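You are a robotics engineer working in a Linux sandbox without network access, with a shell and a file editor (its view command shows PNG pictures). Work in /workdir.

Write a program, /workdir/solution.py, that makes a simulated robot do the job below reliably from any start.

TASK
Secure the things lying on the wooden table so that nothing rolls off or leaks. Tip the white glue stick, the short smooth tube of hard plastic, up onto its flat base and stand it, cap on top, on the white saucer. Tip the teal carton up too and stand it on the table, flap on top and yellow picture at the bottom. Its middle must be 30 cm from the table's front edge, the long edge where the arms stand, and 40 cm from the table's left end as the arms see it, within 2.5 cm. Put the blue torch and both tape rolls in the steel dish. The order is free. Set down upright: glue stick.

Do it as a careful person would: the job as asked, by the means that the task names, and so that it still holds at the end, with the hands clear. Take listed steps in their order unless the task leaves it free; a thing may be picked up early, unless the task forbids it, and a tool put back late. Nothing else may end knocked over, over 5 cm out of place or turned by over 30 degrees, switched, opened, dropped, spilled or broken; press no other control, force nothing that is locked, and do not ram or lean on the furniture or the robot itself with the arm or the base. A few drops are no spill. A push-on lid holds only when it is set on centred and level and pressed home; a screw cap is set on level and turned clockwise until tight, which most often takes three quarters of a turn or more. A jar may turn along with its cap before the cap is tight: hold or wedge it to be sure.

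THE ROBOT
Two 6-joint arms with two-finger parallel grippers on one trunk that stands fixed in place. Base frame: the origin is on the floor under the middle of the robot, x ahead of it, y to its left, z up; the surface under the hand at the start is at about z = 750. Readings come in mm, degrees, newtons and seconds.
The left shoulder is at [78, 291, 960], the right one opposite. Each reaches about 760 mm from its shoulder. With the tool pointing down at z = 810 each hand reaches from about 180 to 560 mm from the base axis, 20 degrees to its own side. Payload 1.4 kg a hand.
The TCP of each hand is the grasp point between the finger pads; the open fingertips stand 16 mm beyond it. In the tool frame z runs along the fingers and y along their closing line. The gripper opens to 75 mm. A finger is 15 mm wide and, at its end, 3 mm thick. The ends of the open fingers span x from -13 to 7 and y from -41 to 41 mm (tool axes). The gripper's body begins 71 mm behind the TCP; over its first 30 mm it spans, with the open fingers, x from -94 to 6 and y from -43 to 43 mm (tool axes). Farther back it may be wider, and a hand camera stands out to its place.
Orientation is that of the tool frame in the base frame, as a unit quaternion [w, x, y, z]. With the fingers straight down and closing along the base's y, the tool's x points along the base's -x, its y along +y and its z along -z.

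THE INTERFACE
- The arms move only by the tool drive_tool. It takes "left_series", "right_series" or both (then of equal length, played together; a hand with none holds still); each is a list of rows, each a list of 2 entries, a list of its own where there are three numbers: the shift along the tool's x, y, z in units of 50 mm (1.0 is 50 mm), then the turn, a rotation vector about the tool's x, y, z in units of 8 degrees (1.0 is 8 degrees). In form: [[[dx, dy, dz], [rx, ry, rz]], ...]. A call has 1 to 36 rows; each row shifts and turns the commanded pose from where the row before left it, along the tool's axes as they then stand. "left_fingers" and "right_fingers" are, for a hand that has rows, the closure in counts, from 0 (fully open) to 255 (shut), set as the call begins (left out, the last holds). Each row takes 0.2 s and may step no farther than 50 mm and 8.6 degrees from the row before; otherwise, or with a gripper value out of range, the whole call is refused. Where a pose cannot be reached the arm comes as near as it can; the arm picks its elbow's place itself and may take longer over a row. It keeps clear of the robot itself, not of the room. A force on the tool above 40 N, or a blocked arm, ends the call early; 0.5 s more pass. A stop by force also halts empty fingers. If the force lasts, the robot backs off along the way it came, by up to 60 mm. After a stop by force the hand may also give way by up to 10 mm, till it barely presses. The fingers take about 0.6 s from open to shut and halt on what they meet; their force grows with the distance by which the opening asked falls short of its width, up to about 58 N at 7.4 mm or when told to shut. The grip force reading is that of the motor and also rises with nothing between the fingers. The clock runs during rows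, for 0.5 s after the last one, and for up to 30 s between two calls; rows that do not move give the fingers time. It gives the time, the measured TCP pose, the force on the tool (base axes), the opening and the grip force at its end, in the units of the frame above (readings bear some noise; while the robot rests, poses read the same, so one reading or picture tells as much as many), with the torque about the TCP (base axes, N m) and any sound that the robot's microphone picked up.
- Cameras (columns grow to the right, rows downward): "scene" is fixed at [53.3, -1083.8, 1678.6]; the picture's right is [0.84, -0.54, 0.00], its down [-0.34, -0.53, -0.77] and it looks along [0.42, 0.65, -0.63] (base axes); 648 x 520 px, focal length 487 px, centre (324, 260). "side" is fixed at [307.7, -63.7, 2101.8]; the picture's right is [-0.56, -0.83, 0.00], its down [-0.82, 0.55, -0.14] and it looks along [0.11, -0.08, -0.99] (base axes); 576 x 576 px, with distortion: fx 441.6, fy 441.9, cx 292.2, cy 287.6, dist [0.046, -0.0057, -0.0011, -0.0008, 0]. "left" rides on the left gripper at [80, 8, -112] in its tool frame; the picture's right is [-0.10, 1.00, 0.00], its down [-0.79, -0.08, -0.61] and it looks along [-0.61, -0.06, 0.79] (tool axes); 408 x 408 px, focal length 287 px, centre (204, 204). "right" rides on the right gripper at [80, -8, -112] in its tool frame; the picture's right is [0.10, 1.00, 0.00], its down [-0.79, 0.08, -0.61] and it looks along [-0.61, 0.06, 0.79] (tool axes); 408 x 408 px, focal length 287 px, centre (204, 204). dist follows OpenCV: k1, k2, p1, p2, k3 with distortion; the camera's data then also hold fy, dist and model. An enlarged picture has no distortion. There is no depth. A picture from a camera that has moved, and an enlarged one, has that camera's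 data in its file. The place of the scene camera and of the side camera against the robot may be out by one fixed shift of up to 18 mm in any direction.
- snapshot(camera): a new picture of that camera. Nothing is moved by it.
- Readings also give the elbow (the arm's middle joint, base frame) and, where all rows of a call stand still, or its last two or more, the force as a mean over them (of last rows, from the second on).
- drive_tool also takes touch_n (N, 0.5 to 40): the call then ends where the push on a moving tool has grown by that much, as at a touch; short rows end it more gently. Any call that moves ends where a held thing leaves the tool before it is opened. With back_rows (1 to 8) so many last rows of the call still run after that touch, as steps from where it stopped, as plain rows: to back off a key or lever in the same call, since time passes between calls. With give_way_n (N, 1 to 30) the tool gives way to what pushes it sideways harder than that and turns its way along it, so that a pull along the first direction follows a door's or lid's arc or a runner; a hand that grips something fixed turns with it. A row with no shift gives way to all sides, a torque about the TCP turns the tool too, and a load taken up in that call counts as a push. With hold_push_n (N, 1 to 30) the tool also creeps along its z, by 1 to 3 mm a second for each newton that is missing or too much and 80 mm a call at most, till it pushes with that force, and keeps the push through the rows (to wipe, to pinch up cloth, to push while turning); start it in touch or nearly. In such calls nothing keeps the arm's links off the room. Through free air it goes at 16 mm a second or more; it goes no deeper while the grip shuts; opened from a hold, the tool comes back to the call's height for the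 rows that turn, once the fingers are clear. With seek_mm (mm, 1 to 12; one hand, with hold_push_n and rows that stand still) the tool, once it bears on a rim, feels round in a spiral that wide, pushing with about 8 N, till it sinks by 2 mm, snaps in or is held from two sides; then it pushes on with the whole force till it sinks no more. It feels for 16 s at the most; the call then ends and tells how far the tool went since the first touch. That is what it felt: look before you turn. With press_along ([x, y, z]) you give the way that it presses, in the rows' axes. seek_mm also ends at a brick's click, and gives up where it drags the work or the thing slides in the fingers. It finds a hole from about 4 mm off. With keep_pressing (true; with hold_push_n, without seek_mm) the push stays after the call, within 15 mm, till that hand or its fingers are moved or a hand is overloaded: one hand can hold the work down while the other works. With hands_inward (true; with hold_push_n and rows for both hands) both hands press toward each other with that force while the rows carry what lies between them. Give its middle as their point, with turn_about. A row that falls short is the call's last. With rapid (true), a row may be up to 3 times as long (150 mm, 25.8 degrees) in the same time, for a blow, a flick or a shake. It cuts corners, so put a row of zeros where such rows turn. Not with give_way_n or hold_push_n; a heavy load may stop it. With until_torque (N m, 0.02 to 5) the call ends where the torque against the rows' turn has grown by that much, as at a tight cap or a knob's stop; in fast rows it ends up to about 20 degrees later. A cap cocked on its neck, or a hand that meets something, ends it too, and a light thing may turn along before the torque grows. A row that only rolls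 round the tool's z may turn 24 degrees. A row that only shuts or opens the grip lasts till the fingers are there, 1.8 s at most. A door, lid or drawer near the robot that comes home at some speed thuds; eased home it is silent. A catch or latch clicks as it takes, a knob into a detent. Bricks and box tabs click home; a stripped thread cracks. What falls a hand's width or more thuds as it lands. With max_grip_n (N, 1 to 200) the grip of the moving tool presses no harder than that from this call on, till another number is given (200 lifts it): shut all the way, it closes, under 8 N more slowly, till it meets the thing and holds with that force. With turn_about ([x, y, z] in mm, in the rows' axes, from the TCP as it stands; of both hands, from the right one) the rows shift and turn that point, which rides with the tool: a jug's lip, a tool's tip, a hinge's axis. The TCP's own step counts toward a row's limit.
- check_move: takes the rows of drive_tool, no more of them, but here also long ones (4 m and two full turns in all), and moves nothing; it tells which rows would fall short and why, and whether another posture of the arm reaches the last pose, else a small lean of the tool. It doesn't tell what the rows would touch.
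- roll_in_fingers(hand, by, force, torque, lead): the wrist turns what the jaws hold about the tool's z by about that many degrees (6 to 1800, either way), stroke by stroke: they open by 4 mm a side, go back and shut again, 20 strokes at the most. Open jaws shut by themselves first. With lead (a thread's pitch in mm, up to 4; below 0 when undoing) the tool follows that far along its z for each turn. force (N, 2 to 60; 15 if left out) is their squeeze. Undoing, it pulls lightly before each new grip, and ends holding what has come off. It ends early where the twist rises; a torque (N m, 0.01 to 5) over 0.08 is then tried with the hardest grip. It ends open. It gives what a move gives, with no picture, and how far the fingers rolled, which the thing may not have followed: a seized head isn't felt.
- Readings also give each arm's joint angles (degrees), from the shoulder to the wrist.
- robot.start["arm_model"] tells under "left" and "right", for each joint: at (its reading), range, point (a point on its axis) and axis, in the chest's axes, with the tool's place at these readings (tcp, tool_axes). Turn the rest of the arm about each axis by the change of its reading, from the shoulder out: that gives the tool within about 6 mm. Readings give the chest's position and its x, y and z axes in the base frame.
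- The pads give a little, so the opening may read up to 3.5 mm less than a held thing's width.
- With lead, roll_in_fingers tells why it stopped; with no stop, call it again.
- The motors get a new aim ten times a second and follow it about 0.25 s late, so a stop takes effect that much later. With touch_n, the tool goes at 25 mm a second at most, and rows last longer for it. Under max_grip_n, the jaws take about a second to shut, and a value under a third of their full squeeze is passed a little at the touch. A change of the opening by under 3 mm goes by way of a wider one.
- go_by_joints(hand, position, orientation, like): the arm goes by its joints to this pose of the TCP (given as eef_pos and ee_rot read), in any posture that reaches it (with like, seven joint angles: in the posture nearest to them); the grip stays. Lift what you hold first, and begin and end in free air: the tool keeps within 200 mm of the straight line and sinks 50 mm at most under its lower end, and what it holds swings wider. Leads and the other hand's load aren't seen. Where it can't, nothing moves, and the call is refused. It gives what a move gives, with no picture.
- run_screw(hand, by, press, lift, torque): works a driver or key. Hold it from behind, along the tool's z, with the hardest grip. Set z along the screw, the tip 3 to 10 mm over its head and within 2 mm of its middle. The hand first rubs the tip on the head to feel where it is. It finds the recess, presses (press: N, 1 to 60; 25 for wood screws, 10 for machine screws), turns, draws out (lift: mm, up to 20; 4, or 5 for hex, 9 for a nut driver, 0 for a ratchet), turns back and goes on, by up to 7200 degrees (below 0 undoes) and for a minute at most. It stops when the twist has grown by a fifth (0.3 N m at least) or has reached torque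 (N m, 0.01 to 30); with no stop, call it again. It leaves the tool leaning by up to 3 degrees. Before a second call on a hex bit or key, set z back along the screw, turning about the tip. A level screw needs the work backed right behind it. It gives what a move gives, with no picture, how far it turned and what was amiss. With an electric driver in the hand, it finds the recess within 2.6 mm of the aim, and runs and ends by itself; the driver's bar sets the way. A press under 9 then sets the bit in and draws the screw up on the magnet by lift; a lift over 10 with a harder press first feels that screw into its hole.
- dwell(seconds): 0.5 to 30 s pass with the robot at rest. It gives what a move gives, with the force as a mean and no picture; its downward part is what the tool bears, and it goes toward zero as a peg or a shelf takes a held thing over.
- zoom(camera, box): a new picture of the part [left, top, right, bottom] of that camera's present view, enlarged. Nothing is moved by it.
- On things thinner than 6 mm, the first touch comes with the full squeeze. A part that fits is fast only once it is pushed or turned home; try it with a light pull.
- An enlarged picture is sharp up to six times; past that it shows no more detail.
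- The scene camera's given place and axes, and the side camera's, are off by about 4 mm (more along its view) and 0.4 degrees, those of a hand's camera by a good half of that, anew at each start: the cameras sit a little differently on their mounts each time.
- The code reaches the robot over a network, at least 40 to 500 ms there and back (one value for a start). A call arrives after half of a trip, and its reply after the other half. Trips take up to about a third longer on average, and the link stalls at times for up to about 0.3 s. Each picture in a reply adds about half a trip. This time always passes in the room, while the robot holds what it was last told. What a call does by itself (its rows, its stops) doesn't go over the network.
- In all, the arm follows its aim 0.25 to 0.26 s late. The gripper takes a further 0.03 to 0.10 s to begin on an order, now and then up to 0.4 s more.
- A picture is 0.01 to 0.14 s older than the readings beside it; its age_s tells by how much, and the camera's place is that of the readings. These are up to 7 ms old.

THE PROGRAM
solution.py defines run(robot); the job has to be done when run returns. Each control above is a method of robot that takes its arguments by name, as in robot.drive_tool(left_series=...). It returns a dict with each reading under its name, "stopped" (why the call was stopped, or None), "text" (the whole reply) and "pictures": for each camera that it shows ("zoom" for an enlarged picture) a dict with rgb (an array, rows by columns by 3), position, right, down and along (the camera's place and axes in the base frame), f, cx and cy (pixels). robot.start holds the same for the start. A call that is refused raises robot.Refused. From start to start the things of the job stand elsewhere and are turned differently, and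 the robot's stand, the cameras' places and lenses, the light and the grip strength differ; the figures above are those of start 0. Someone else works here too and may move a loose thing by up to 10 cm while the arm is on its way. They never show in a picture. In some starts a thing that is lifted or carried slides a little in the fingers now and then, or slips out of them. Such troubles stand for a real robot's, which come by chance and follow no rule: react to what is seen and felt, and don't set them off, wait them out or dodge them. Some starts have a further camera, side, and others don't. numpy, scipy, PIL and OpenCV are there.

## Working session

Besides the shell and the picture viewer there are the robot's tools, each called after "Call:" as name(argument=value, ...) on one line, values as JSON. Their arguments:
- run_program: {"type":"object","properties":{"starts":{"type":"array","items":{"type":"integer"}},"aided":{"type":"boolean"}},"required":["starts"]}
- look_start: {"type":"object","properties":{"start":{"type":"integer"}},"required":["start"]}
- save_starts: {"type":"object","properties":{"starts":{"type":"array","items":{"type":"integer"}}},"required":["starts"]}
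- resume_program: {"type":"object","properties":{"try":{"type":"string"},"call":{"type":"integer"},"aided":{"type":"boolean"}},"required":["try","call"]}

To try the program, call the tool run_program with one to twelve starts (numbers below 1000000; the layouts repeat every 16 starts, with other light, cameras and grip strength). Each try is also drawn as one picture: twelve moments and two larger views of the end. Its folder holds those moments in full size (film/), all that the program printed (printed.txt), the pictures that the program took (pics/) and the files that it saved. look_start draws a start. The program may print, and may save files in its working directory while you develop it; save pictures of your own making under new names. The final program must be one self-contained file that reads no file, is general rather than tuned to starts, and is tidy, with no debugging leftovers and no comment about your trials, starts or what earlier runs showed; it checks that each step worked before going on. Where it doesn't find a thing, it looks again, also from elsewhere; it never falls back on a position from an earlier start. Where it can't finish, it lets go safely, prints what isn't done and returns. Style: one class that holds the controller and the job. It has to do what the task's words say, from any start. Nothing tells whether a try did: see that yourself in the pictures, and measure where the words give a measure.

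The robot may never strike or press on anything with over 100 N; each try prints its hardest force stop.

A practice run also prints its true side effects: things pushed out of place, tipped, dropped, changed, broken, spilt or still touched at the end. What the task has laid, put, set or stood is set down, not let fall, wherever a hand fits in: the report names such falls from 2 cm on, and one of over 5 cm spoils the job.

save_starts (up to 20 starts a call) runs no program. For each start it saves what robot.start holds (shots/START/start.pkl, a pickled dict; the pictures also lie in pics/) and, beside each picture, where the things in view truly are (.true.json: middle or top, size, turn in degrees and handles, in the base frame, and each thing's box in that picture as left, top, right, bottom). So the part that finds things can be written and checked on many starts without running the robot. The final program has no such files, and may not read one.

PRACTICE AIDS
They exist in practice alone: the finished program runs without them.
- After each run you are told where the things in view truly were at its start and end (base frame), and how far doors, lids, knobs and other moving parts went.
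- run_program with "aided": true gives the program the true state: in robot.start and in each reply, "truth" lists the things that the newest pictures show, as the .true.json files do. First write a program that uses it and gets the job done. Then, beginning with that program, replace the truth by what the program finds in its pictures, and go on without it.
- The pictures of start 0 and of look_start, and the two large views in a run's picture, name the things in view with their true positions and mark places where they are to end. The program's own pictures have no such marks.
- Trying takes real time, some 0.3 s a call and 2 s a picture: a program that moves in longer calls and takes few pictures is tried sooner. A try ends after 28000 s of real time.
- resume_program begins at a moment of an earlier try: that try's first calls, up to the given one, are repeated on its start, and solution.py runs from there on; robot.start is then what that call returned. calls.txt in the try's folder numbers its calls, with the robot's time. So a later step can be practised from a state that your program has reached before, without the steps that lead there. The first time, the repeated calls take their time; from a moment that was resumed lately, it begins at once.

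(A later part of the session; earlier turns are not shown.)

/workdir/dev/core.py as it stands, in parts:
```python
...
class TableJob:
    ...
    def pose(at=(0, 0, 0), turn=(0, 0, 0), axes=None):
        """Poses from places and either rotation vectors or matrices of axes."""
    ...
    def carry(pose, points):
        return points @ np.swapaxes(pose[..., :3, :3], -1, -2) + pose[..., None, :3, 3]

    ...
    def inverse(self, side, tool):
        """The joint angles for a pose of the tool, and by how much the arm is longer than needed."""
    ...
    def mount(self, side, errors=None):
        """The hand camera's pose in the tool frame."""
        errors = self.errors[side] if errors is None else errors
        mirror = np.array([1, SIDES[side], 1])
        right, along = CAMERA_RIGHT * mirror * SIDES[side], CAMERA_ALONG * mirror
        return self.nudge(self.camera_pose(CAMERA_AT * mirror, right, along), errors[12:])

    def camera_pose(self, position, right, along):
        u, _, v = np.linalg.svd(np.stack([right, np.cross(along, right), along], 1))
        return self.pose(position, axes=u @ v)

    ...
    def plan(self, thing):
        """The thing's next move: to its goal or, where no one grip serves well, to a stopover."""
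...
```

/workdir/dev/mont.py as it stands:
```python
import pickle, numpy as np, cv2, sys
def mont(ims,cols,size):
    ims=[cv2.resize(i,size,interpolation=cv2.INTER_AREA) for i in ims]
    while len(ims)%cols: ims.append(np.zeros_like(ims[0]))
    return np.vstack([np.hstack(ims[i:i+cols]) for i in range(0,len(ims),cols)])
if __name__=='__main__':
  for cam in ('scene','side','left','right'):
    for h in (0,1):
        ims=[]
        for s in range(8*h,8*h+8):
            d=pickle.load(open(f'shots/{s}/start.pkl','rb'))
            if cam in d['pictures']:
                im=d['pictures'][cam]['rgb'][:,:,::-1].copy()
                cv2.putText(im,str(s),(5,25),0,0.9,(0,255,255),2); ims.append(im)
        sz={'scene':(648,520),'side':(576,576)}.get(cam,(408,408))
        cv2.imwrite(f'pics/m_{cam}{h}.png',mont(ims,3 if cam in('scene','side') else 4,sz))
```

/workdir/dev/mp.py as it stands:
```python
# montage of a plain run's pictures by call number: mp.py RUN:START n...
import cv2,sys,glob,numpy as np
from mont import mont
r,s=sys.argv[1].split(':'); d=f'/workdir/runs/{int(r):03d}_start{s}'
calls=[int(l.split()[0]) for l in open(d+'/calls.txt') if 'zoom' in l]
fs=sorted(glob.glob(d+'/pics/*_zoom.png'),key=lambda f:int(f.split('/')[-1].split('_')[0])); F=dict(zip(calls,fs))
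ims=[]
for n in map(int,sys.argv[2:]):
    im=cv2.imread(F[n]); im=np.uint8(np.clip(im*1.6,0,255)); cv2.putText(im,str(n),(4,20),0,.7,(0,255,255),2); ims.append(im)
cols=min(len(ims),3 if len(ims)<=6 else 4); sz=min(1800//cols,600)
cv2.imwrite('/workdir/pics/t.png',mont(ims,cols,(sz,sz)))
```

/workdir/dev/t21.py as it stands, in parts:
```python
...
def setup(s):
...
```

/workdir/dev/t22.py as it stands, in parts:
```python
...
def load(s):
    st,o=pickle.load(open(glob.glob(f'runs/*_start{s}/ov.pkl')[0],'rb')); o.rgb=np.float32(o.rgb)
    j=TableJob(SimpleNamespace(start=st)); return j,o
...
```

```bash
cd /workdir/dev; python3 mp.py 32:800013 47 59 82 93 117 325; ls ../runs/032_start800013/pics | head -100 | tr '\n' ' '
```

```text
000_left.json 000_left.png 000_right.json 000_right.png 000_scene.json 000_scene.png 000_side.json 000_side.png 007_zoom.json 007_zoom.png 008_zoom.json 008_zoom.png 009_zoom.json 009_zoom.png 010_zoom.json 010_zoom.png 011_zoom.json 011_zoom.png 012_zoom.json 012_zoom.png 016_zoom.json 016_zoom.png 019_zoom.json 019_zoom.png 022_zoom.json 022_zoom.png 025_zoom.json 025_zoom.png 028_zoom.json 028_zoom.png 031_zoom.json 031_zoom.png 037_zoom.json 037_zoom.png 040_zoom.json 040_zoom.png 043_zoom.json 043_zoom.png 046_zoom.json 046_zoom.png 049_zoom.json 049_zoom.png 052_zoom.json 052_zoom.png 055_zoom.json 055_zoom.png 057_zoom.json 057_zoom.png 058_zoom.json 058_zoom.png 059_zoom.json 059_zoom.png 060_zoom.json 060_zoom.png 061_zoom.json 061_zoom.png 065_zoom.json 065_zoom.png 070_zoom.json 070_zoom.png 071_zoom.json 071_zoom.png 072_zoom.json 072_zoom.png 073_zoom.json 073_zoom.png 074_zoom.json 074_zoom.png 076_zoom.json 076_zoom.png 080_zoom.json 080_zoom.png 098_zoom.json 098_zoom.png 099_zoom.json 099_zoom.png 100_zoom.json 100_zoom.png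 101_zoom.json 101_zoom.png 102_zoom.json 102_zoom.png 103_zoom.json 103_zoom.png 107_zoom.json 107_zoom.png 120_zoom.json 120_zoom.png 138_zoom.json 138_zoom.png 139_zoom.json 139_zoom.png 140_zoom.json 140_zoom.png 141_zoom.json 141_zoom.png 142_zoom.json 142_zoom.png 143_zoom.json 143_zoom.png 
```

View /workdir/pics/t.png

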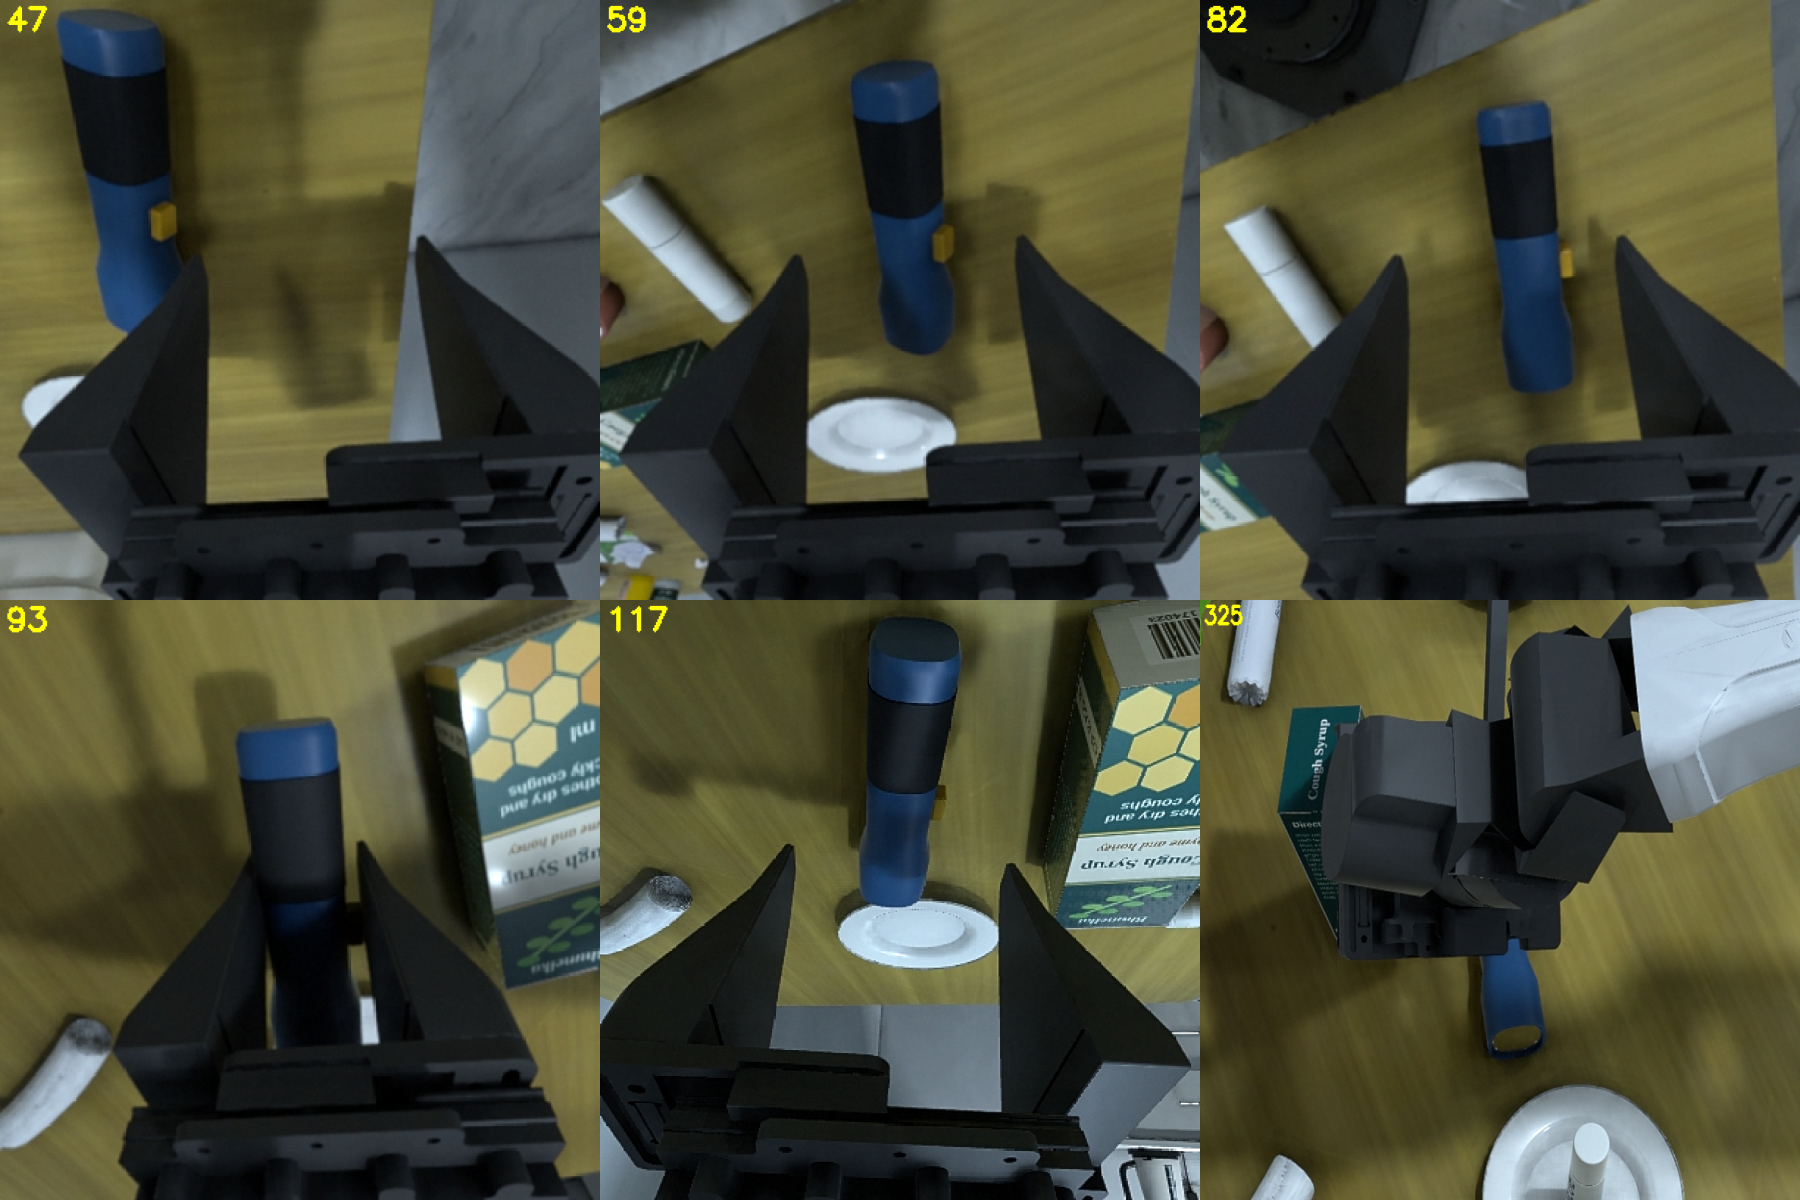

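```bash
cd /workdir/dev; cat dbgcls.py; cat mp.py; cat build.sh; cat t74.py
```

```text
import numpy as np, cv2, time, pickle, os
from types import SimpleNamespace
from viz import draw
def make_debug(Base,G,outdir='.'):
    np.set_printoptions(precision=1,suppress=True,linewidth=200)
    class D(Base):
        def __init__(s,r):
            s.lines=[]; s.n=0; s.t0=time.process_time(); s.insearch=False; s.states=[]; super().__init__(r)
        def log(s,*a,show=False):
            n=len(s.robot.log) if not hasattr(type(s.robot),'End') else s.robot.i
            t=' '.join(str(x) for x in a); s.lines.append(f"[{n} t={s.reading['clock']:.0f} cpu={time.process_time()-s.t0:.0f}] "+t)
            if show: print(t)
        def finish(s):
            open(outdir+'/dbg.txt','w').write('\n'.join(s.lines)+'\n'); pickle.dump(s.states,open(outdir+'/states.pkl','wb'))
        def rel(s,p): return (p[:3,3]-s.corner[:3,3])@s.corner[:3,:3]
        def save(s,shot,things,tag):
            im=draw(s,shot,things)
            for part in getattr(shot,'hidden',()):
                cv2.polylines(im,[cv2.convexHull(np.int32(np.clip(s.project(shot,part),-5000,5000)))],True,(255,128,0),1)
            cv2.putText(im,tag,(4,16),0,.55,(0,255,255),2); s.n+=1
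            cv2.imwrite(f'{outdir}/d{s.n:02d}_{shot.camera}.jpg',im)
            sh=SimpleNamespace(**{k:v for k,v in vars(shot).items() if k not in('masks','light')}); sh.rgb=np.uint8(np.clip(shot.rgb,0,255))
            s.states.append(dict(n=s.n,tag=tag,shot=sh,poses=[t.pose for t in s.things],corner=s.corner,wood=dict(s.wood),
                                 tool={k:s.tool(k) for k in('left','right')},move=getattr(s,'mv',None)))
        def find_corner(s,shot):
            super().find_corner(shot); s.log('corner',s.corner[:3,3],s.turn_of(s.corner)[2].round(2),'sights',len(s.sights),show=True)
            for k in s.errors: s.log(k,s.errors[k],len(s.fingertips[k]))
        def search(s,shot,thing,*a):
            s.insearch=True; r=super().search(shot,thing,*a); s.insearch=False
            s.log('  search',shot.camera,thing.name,None if r[0] is None else r[0][:3,3],round(float(r[1]),2)); thing.match=max(r[1],getattr(thing,'match',0)); return r
        def confirm(s,shot,thing,pose,new=False):
            p,m=super().confirm(shot,thing,pose,new)
            if not s.insearch:
                s.log('  confirm',shot.camera,thing.name,p[:3,3],'d',(p-pose)[:2,3],s.turn_of(p@np.linalg.inv(pose))[2].round(1),round(float(m),2))
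                thing.match=m
                if shot.camera!='scene' or shot.rgb.shape[:2]==s.robot.start['pictures']['scene']['rgb'].shape[:2]: s.save(shot,[SimpleNamespace(**{**vars(thing),'pose':p,'match':m})],thing.name)
            return p,m
        def map_clutter(s,shot,lost):
            super().map_clutter(shot,lost)
            if getattr(s,'lastov',None) is shot: return
            s.lastov=shot; s.log('overview lost',[t.name for t in lost],show=bool(lost)); s.save(shot,s.things,'overview')
        def make(s,m):
            a=m.thing.pose@m.grasp; b=m.goal@m.grasp; L=lambda a:round(float(np.degrees(np.arccos(np.clip(-a[2,2],-1,1)))))
            s.cur=m; s.mv=dict(name=m.thing.name,side=m.side,grasp=m.grasp,goal=m.goal,final=m.final,width=m.width)
            s.log(f'{m.thing.name[:5]} {m.side[0]} {"goal" if m.final else "stop"} v{m.value:.2f} lean {L(a)}>{L(b)}',m.goal[:3,3].round(),show=True)
            super().make(m)
        def settle(s,side,target,*a):
            n=len(s.robot.log); d0=(s.tool(side)-target)[:3,3]; r=super().settle(side,target,*a)
            s.log('  settle',d0,'->',(s.tool(side)-target)[:3,3],s.turn_of(s.tool(side)@np.linalg.inv(target)),'calls',len(s.robot.log)-n,'bias',s.bias[side]); return r
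        def straight(s,side,target,*a,**k):
            super().straight(side,target,*a,**k)
            s.log('  straight',target[:3,3],'miss',(s.tool(side)-target)[:3,3],'F',np.array(s.reading[side+'_ft_force']),'w',s.reading[side+'_width'])
        def travel(s,side,joints,*a):
            super().travel(side,joints,*a); s.log('  travel',side,np.array(joints),'miss',s.joints(side)-joints)
        def set_fingers(s,side,o,*a):
            r=super().set_fingers(side,o,*a); s.log('  fingers',round(float(o),1),'->',s.reading[side+'_width'],s.reading[side+'_grip_force'])
            if o==0: s.heldpic(s.cur,'gripped')
        def send(s,*a,**k):
            try: super().send(*a,**k)
            except s.Trouble as e: s.log('  STOP',e); raise
        def learn_from(s,shot,search=False):
            a=s.tool_at(shot.camera,shot.joints); r=super().learn_from(shot,search)
            if s.corner is not None: s.log('  learn',shot.camera,r,(s.tool_at(shot.camera,shot.joints)-a)[:3,3],'left',(shot.pose@np.linalg.inv(s.mount(shot.camera))-s.tool_at(shot.camera,shot.joints))[:3,3])
            return r
        def close_in(s,*a):
            r=super().close_in(*a); s.log('  close_in left',r); return r
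        def heldpic(s,m,tag):
            sh=s.hide_robot(s.picture(m.side)); p=s.tool(m.side)@np.linalg.inv(m.grasp)
            s.save(sh,[SimpleNamespace(**{**vars(m.thing),'pose':p,'match':0})],tag)
            s.states[-1]['truth']=s.robot.log[-1][2].get('truth'); s.states[-1]['width']=s.reading[m.side+'_width']
        def pick(s,m):
            super().pick(m); s.heldpic(m,'lifted')
        def bring(s,m,g):
            super().bring(m,g); s.heldpic(m,'brought')
        def search_saucer(s,shots):
            p,m=super().search_saucer(shots)
            s.log('saucer',None if p is None else (p[:3,3].round(),p[:3,2].round(1)),round(float(m),2),show=True)
            for sh in shots: s.save(sh,[SimpleNamespace(**{**vars(s.stick),'pose':p,'match':m})],'saucer')
            return p,m
        def recover(s,m):
            s.log('RECOVER'); super().recover(m)
    return D
# montage of a plain run's pictures by call number: mp.py RUN:START n...
import cv2,sys,glob,numpy as np
from mont import mont
r,s=sys.argv[1].split(':'); d=f'/workdir/runs/{int(r):03d}_start{s}'
calls=[int(l.split()[0]) for l in open(d+'/calls.txt') if 'zoom' in l]
fs=sorted(glob.glob(d+'/pics/*_zoom.png'),key=lambda f:int(f.split('/')[-1].split('_')[0])); F=dict(zip(calls,fs))
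ims=[]
for n in map(int,sys.argv[2:]):
    im=cv2.imread(F[n]); im=np.uint8(np.clip(im*1.6,0,255)); cv2.putText(im,str(n),(4,20),0,.7,(0,255,255),2); ims.append(im)
cols=min(len(ims),3 if len(ims)<=6 else 4); sz=min(1800//cols,600)
cv2.imwrite('/workdir/pics/t.png',mont(ims,cols,(sz,sz)))
#!/bin/bash
# usage: build.sh [experiment file]; without one, the plain solution
cd /workdir/dev; cat src/*.py > core.py
if [ -n "$1" ]; then (cat core.py; echo; echo "import sys; sys.path.insert(0,'/workdir/dev')"; cat $1) > ../solution.py; else cp core.py ../solution.py; fi
import sys; sys.path.insert(0,'dev')
from t21 import *
def boxd(j,P):
    L=abs((P-j.carton.pose[:3,3])@j.carton.pose[:3,:3])-[29,21,71]; return np.linalg.norm(np.maximum(L,0),axis=-1).min()
rng=np.random.default_rng(0)
for s in map(int,sys.argv[1:]):
    j=setup(s); out=f'{s}:'; t0=time.time()
    for k in range(14):
        m=j.next_move()
        if m is None: break
        t=m.thing; a=t.pose@m.grasp; lean=np.degrees(np.arccos(-a[2,2]))
        out+=f' {t.name[:3]}:{m.side[0]}{m.value:.2f}/{lean:.0f}'+('' if m.final else '>')
        if t is not j.carton and j.is_done(j.carton):
            ds=[]
            for p in (m.origin,m.goal):
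                L=j.links(m.side,j.joints_for(m.side,p@m.grasp)[0]); ax=(L[4]-L[3])/65; u=np.cross(ax,Z); u/=np.linalg.norm(u); v=np.cross(ax,u)
                cyl=np.vstack([L[3]+tt*ax+30*(j.ring(2)@np.array([u,v])) for tt in range(20,91,10)])
                ds.append((boxd(j,np.linspace(L[1],L[2],20))-40,boxd(j,np.linspace(L[2],L[3],8))-35,boxd(j,cyl)))
            out+=str(np.min(ds,0))
        t.detours+=not m.final; t.pose=m.goal.copy(); t.pose[2,3]=j.floor(m.goal[:3,3])+j.resting(t)[2,3]
    print(out,[t.name for t in j.undone()],'%.0fs'%(time.time()-t0),flush=True)
```

```bash
cd /workdir; ls shots | tr '\n' ' '; ls runs | tr '\n' ' ' | cut -c1-3000; cat shots/13/pics/000_scene.true.json | head -c 2500; cat dev/t21.py
```

```text
0 1 10 1000 11 12 13 14 15 16 17 18 19 2 20 2001 21 22 23 24 25 26 27 28 29 3 30 30002 31 32 33 34 35 36 37 38 39 4 40 400003 41 42 43 44 45 46 47 5 500004 6 7 777777 8 9 900006 999999 002_start5 003_start5 006_start37 007_start5 008_start5 009_start0 009_start1 009_start10 009_start11 009_start12 009_start2 009_start3 009_start4 009_start6 009_start7 009_start8 009_start9 010_start16 010_start17 010_start18 010_start19 011_start20 011_start21 011_start22 011_start23 011_start24 011_start25 012_start26 012_start27 012_start28 012_start29 012_start30 012_start31 013_start5 014_start0 014_start1 014_start3 014_start4 015_start3 015_start4 015_start6 015_start7 015_start8 015_start9 016_start1 016_start10 016_start13 016_start15 016_start2 016_start4 017_start100 017_start101 017_start102 017_start103 017_start104 017_start105 018_start104 019_start104 019_start106 019_start107 019_start108 019_start109 019_start110 020_start111 020_start112 020_start113 020_start114 020_start115 020_start116 020_start117 020_start118 021_start111 021_start119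 021_start120 021_start121 021_start122 021_start123 022_start111 023_start190735 023_start250016 023_start4211 023_start5876 023_start70125 023_start83342 024_start311009 024_start420018 024_start533333 024_start640006 024_start777799 024_start888888 025_start533333 025_start83342 026_start83342 027_start83342 028_start128 028_start131 028_start132 028_start141 029_start130 029_start134 029_start137 029_start139 030_start142 030_start147 030_start149 030_start151 030_start156 030_start83342 031_start151 032_start600009 032_start612346 032_start700011 032_start734572 032_start800013 032_start845678 
{"time_s": 0.0, "things": [{"name": "glue stick", "centre": [313.0, 168.0, 760.0], "size": [20.0, 20.0, 73.0], "yaw": -90.0, "tilt": 90, "foot_top_z": [749.0, 771.0], "box": [315, 230, 342, 243]}, {"name": "saucer", "top": [513.0, 188.0, 755.0], "size": [57.0, 57.0], "yaw": 84.0}, {"name": "cough syrup carton", "centre": [400.0, 51.0, 771.0], "size": [58.0, 42.0, 142.0], "yaw": 0.0, "tilt": 90, "foot_top_z": [750.0, 792.0], "box": [324, 240, 371, 302]}, {"name": "table top", "top": [715.0, -200.0, 750.0], "size": [1160.0, 430.0], "yaw": -90.0}, {"name": "pocket torch", "centre": [353.0, 349.0, 767.0], "size": [130.0, 36.0, 36.0], "yaw": -1.0, "tilt": 2, "foot_top_z": [746.0, 787.0], "box": [336, 185, 391, 207]}, {"name": "dressing dish", "top": [404.0, -229.0, 754.0], "size": [110.0, 66.0], "yaw": 107.0}, {"name": "plaster tape roll", "centre": [315.0, 94.0, 762.0], "size": [36.0, 36.0, 25.0], "yaw": 47.0, "tilt": 0, "foot_top_z": [750.0, 775.0], "box": [307, 245, 323, 263]}, {"name": "plaster tape roll", "centre": [324.0, -11.0, 762.0], "size": [36.0, 36.0, 25.0], "yaw": 4.0, "tilt": 0, "foot_top_z": [750.0, 775.0], "box": [294, 274, 312, 294]}, {"name": "torch switch", "centre":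 [356.0, 349.0, 784.0], "moves": "slides", "axis": [1.0, -0.01, 0.04], "now": 0.0, "shut_open": [0.0, 8.0]}, {"name": "glue stick cap", "centre": [281.0, 168.0, 760.0], "size": [20.0, 20.0, 26.0], "yaw": -90.0, "tilt": 90, "foot_top_z": [749.0, 771.0], "box": [304, 228, 317, 239]}, {"name": "carton flap", "centre": [400.0, 123.0, 771.0], "handles": [[400.0, 123.0, 790.0]], "moves": "turns", "axis": [-1.0, 0.0, 0.0], "pivot": [400.0, 123.0, 750.0], "now": -0.0, "shut_open": [0.0, 88.0]}, {"name": "steel dressing dish", "centre": [404.0, -229.0, 769.0], "size": [184.0, 109.0, 39.0], "yaw": 107.0, "tilt": 0, "foot_top_z": [750.0, 789.0], "box": [274, 322, 338, 403]}, {"name": "saucer", "centre": [513.0, 188.0, 759.0], "size": [120.0, 120.0, 18.0], "yaw": 84.0, "tilt": 0, "foot_top_z": [750.0, 768.0], "box": [387, 229, 443, 262]}, {"name": "long wrapped bandage", "centre": [566.0, -216.0, 762.0], "corners": [[607.0, -170.0, 765.0], [585.0, -157.0, 760.0], [526.0, -262.0, 760.0], [548.0, -274.0, 760.0]], "top_z": 775.0, "box": [368, 359, 427, 407]}]}import sys; sys.path.insert(0,'dev')
from core import *
import pickle,json,time
np.set_printoptions(precision=0,suppress=True,linewidth=200)
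def setup(s):
    d=pickle.load(open(f'shots/{s}/start.pkl','rb')); j=TableJob(SimpleNamespace(start=d)); j.clutter=np.zeros((330,520),np.float32); R=[]
    for t in json.load(open(f'shots/{s}/pics/000_scene.true.json'))['things']+json.load(open(f'shots/{s}/pics/000_side.true.json'))['things']:
        n=t['name']; at=lambda th,c,y:setattr(th,'pose',j.pose([*c[:2],750],y*Z)@th.rests[0])
        if n=='table top': j.corner=j.pose(np.array(t['top'])+[-465,600,0])
        if 'centre' not in t: continue
        c=np.array(t['centre'])
        if n=='glue stick': at(j.stick,c-[4.25,0,0],180)
        if n=='saucer': at(j.saucer,c,0)
        if n=='steel dressing dish': at(j.dish,c,t['yaw'])
        if n=='pocket torch': at(j.torch,c,t['yaw'])
        if n=='cough syrup carton': at(j.carton,c,90)
        if n=='plaster tape roll' and tuple(c) not in R: at(j.rolls[len(R)],c,0); R.append(tuple(c))
        if 'corners' in t: cv2.fillConvexPoly(j.clutter,np.int32((np.array(t['corners'])[:,1::-1]-MAP[1::-1])/2),t['top_z']+10)
    return j
if __name__=='__main__':
  for s in map(int,sys.argv[1:]):
    j=setup(s); out=f'{s}:'; t0=time.time()
    for t in [j.torch,*j.rolls,j.carton,j.stick]:
        for k in range(4):
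            m=j.plan(t)
            if m is None: out+=f' {t.name[:5]} NONE'; break
            a=t.pose@m.grasp; lean=np.degrees(np.arccos(-a[2,2]))*np.sign(-a[2,0])
            out+=f' {t.name[:3]}:{m.side[0]}{m.value:.2f}/{lean:.0f}'+('' if m.final else f'>{m.goal[:2,3]}')
            t.pose=m.goal
            if m.final:
                if t in j.rolls+[j.torch]: out+=str((np.linalg.inv(j.dish.pose)@t.pose)[:3,3])
                break
    print(out,'%.0fs'%(time.time()-t0))
```

```bash
cd /workdir; sed -n 280,345p runs/032_start800013/calls.txt | tr '\n' ';'; ls runs/032_start800013/film; cd dev; python3 mp.py 32:800013 $(awk '$1>=305 && /zoom/{print $1}' ../runs/032_start800013/calls.txt | tail -20 | head -16)
```

```text
280 563.1 s drive_tool;281 570.5 s drive_tool;282 570.7 s zoom;283 573.0 s drive_tool;284 574.3 s drive_tool;285 575.9 s drive_tool;286 577.4 s drive_tool;287 578.7 s drive_tool;288 580.0 s drive_tool;289 582.9 s drive_tool;290 585.0 s drive_tool;291 592.4 s drive_tool;292 592.6 s zoom;293 594.5 s drive_tool;294 596.2 s drive_tool;295 598.2 s drive_tool;296 599.5 s drive_tool;297 600.8 s drive_tool;298 602.1 s drive_tool;299 603.5 s drive_tool;300 604.9 s drive_tool;301 606.2 s drive_tool;302 607.7 s drive_tool;303 609.9 s drive_tool;304 611.3 s drive_tool;305 615.5 s drive_tool;306 616.4 s go_by_joints;307 621.3 s drive_tool;308 621.5 s zoom;309 621.9 s zoom;310 622.3 s zoom;311 622.7 s zoom;312 623.0 s zoom;313 623.4 s zoom;314 628.5 s zoom;315 633.6 s drive_tool;316 636.5 s drive_tool;317 636.7 s zoom;318 637.6 s zoom;319 641.1 s drive_tool;320 641.4 s zoom;321 642.1 s zoom;322 656.0 s drive_tool;323 656.9 s drive_tool;324 657.1 s zoom;325 657.7 s zoom;326 659.4 s drive_tool;327 663.0 s drive_tool;328 666.0 s drive_tool;329 667.5 s drive_tool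;330 668.8 s drive_tool;331 673.7 s drive_tool;332 674.6 s go_by_joints;333 679.6 s drive_tool;334 679.8 s zoom;335 680.2 s zoom;336 680.5 s zoom;337 680.9 s zoom;338 681.3 s zoom;339 681.6 s zoom;340 686.5 s zoom;341 691.7 s drive_tool;342 694.9 s drive_tool;343 695.0 s zoom;344 695.6 s zoom;345 699.1 s drive_tool;00_0s.png
01_30s.png
02_53s.png
03_92s.png
04_132s.png
05_166s.png
06_208s.png
07_262s.png
08_333s.png
09_474s.png
10_601s.png
11_714s.png
```

View /workdir/pics/t.png

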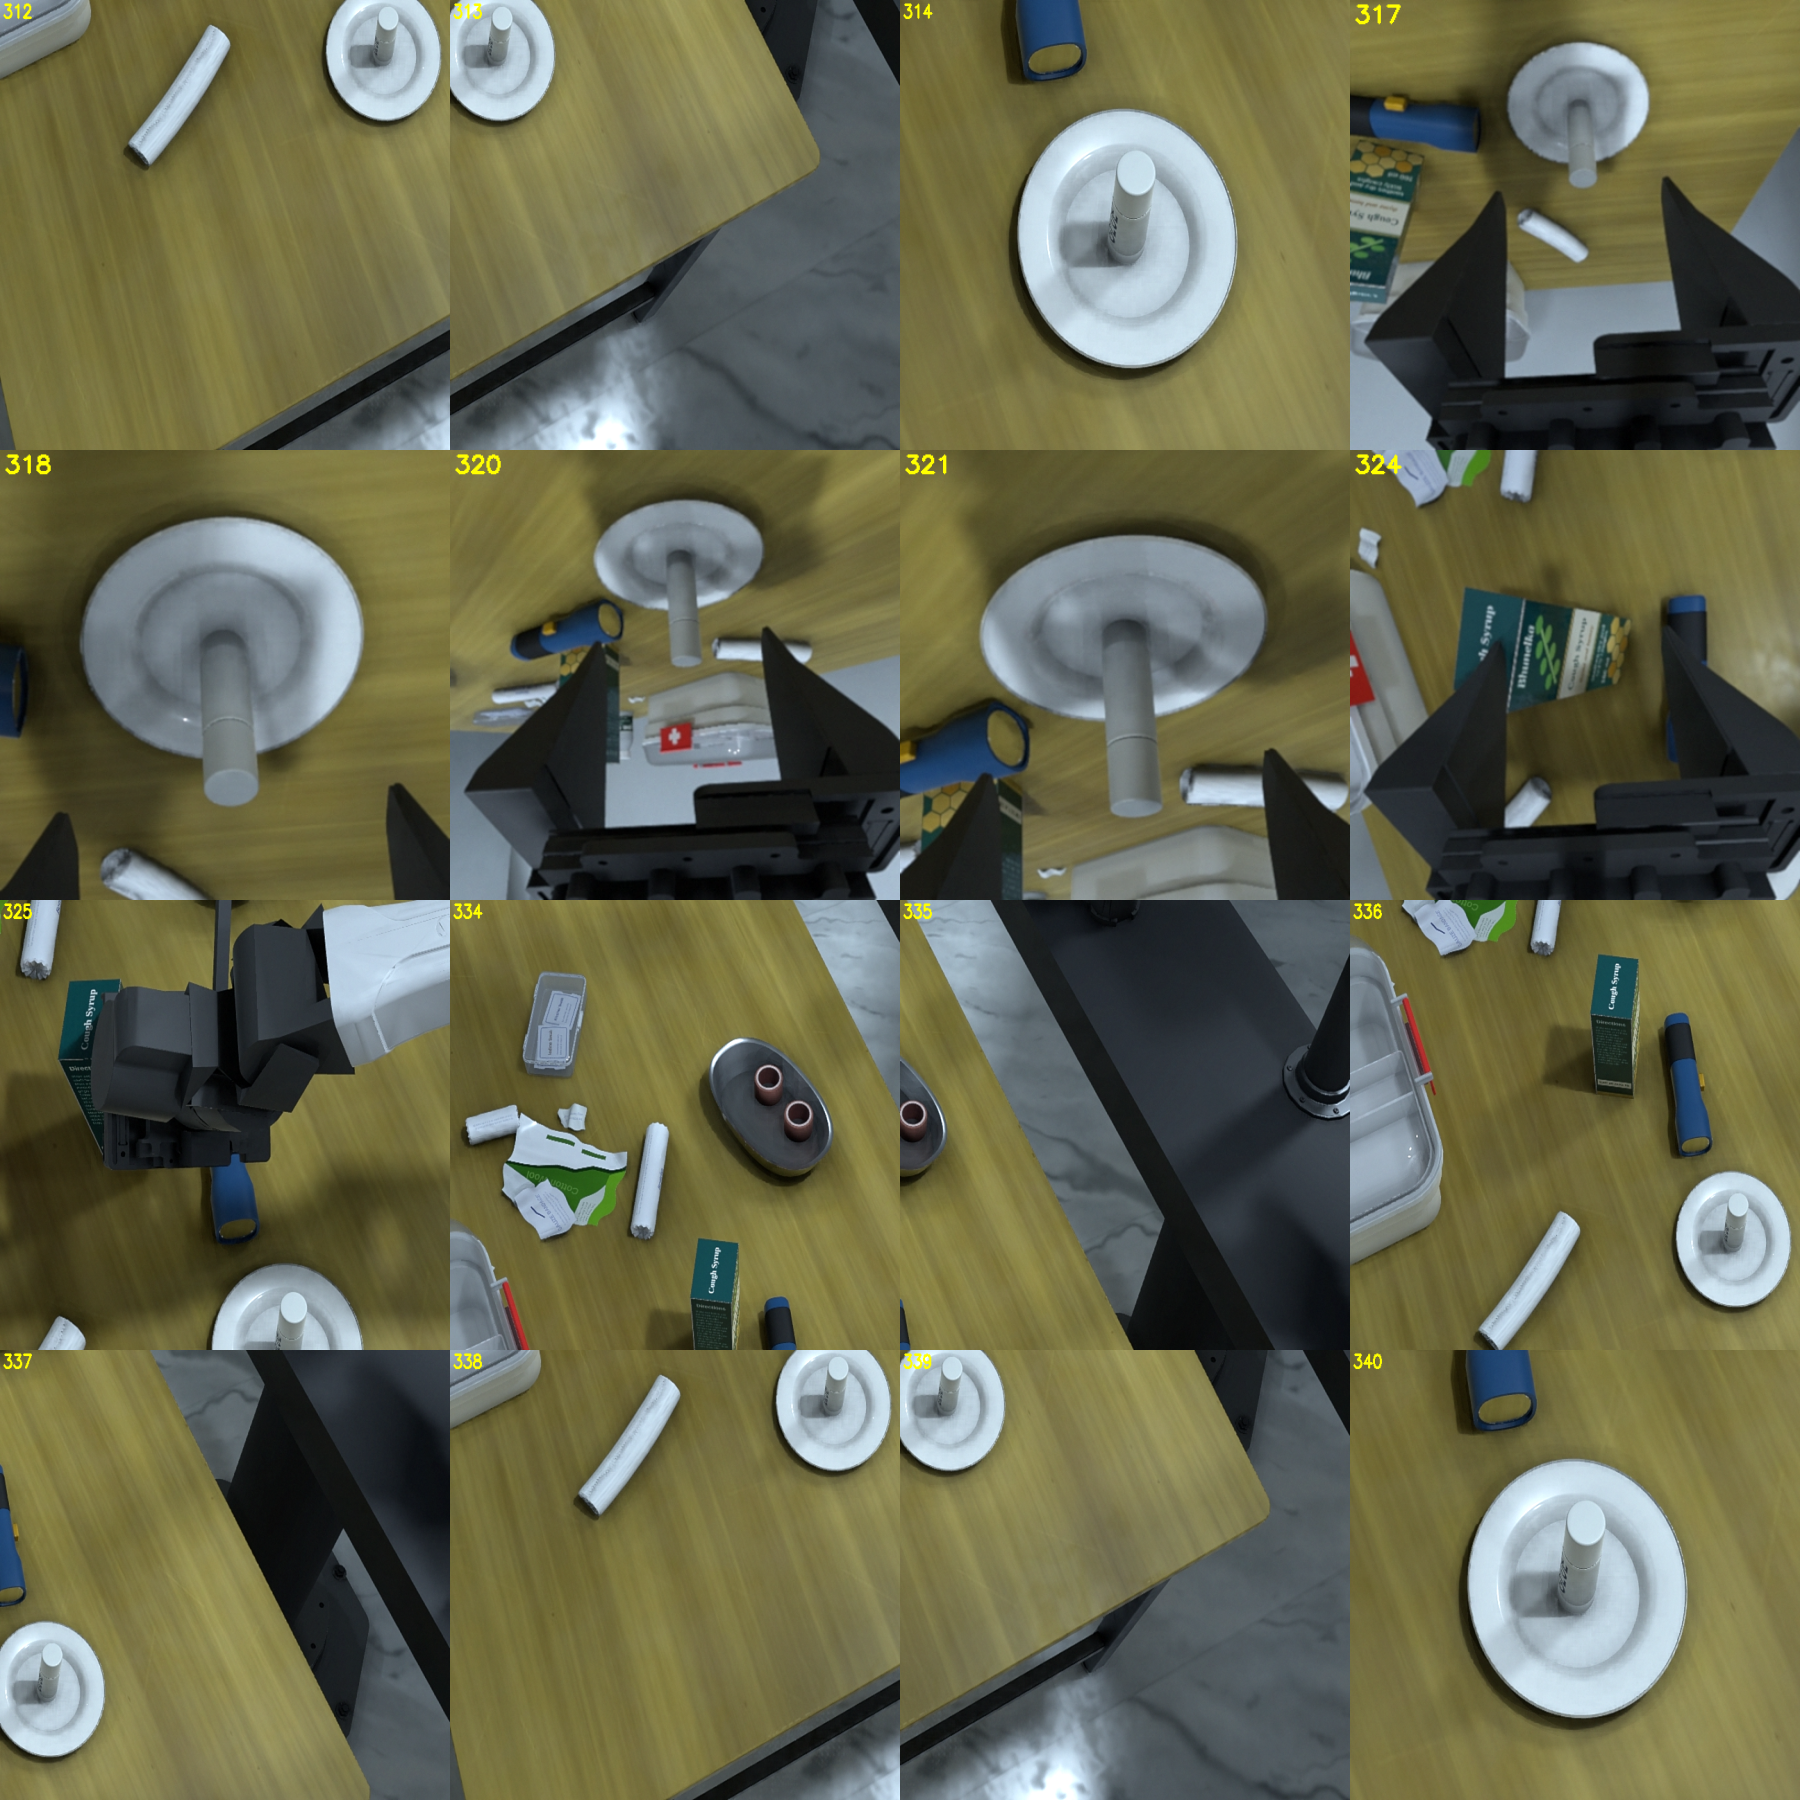

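```bash
cd /workdir; cat > dev/t80.py <<'E'
import sys; sys.path.insert(0,'dev')
from t21 import *
import glob
d='runs/032_start800013'
calls=[int(l.split()[0]) for l in open(d+'/calls.txt') if 'zoom' in l]
fs=sorted(glob.glob(d+'/pics/*_zoom.json'),key=lambda f:int(f.split('/')[-1].split('_')[0])); F=dict(zip(calls,fs))
j=setup(13)
np.set_printoptions(precision=2,suppress=True,linewidth=200)
T={}
for n in (320,324):
    c=json.load(open(F[n])); print(c)
    P=j.camera_pose(np.array(c['position']),np.array(c['right']),np.array(c['along']))
    T[n]=P@np.linalg.inv(j.mount('left')); print(T[n], j.inverse('left',T[n])[0]); print(j.carry(T[n],np.array([[0,-37,16],[0,37,16.]])))
pickle.dump(T,open('/tmp/T.pkl','wb'))
E
python3 dev/t80.py
```

```text
{'position': [372.3, 326.0, 902.9], 'right': [0.7341, 0.6771, 0.0495], 'down': [0.1394, -0.2218, 0.965], 'along': [0.6645, -0.7016, -0.2572], 'f': 287.1, 'cx': 204.0, 'cy': 204.0, 'age_s': 0.021}
[[ -0.59   0.68   0.44 462.7 ]
 [  0.54   0.73  -0.42 231.04]
 [ -0.61  -0.01  -0.79 862.98]
 [  0.     0.     0.     1.  ]] [  3.68  17.65 116.08  15.86  67.04 -32.69]
[[444.57 197.22 850.63]
 [494.92 251.45 849.91]]
{'position': [487.8, 4.3, 1039.0], 'right': [-0.8875, 0.3267, -0.325], 'down': [0.313, 0.945, 0.0952], 'along': [0.3382, -0.0172, -0.9409], 'f': 287.1, 'cx': 204.0, 'cy': 204.0, 'age_s': 0.03}
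[[ -0.37  -0.93   0.08 532.52]
 [ -0.77   0.25  -0.59  -2.63]
 [  0.53  -0.27  -0.8  909.64]
 [  0.     0.     0.     1.  ]] [19.71 53.16 57.06 51.1  57.88 95.03]
[[568.06 -21.47 906.96]
 [499.42  -2.72 886.63]]
```

```bash
cd /workdir; cat > dev/t81.py <<'E'
import sys; sys.path.insert(0,'dev')
from t21 import *
j=setup(13)
np.set_printoptions(precision=2,suppress=True,linewidth=200)
T=pickle.load(open('/tmp/T.pkl','rb'))
j.torch.pose=j.pose([500,36,750],76*Z)@j.torch.rests[0]
for r,dy in zip(j.rolls,(-25,25)): r.pose=j.dish.pose@j.pose([dy,15,4])@r.rests[0]
j.stick.pose=j.pose(j.saucer.pose[:3,3]+5*Z)@j.stick.rests[1]
for x,y in ((550,0),(558,-5),(560,-14)):
  for h in range(-30,31,15):
    j.carton.pose=j.pose([x,y,750],(h+90)*Z)@j.carton.rests[2]
    m=j.plan(j.torch)
    print(x,y,h,None if m is None else (m.side,round(m.value,2),m.final,(m.origin@m.grasp)[:3,2],(m.origin@m.grasp)[:3,0],(m.origin@m.grasp)[:3,3]))
E
python3 dev/t81.py; cd dev;  python3 mp.py 32:800013 310 336 324
```

```text
550 0 -30 None
550 0 -15 None
550 0 0 None
550 0 15 None
550 0 30 None
558 -5 -30 None
558 -5 -15 None
558 -5 0 None
558 -5 15 None
558 -5 30 None
560 -14 -30 ('left', np.float64(-0.35), False, array([-0.09, -0.38, -0.92]), array([-0.22, -0.89,  0.39]), array([495.41,  17.58, 774.3 ]))
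560 -14 -15 ('left', np.float64(-0.35), False, array([-0.13, -0.53, -0.84]), array([-0.2 , -0.81,  0.54]), array([495.41,  17.58, 773.92]))
560 -14 0 ('left', np.float64(-0.56), False, array([-0.11, -0.46, -0.88]), array([-0.21, -0.86,  0.47]), array([495.41,  17.58, 774.18]))
560 -14 15 ('left', np.float64(-0.35), False, array([-0.13, -0.53, -0.84]), array([-0.2 , -0.81,  0.54]), array([495.41,  17.58, 773.92]))
560 -14 30 ('left', np.float64(-0.35), False, array([-0.09, -0.38, -0.92]), array([-0.22, -0.89,  0.39]), array([495.41,  17.58, 774.3 ]))
```

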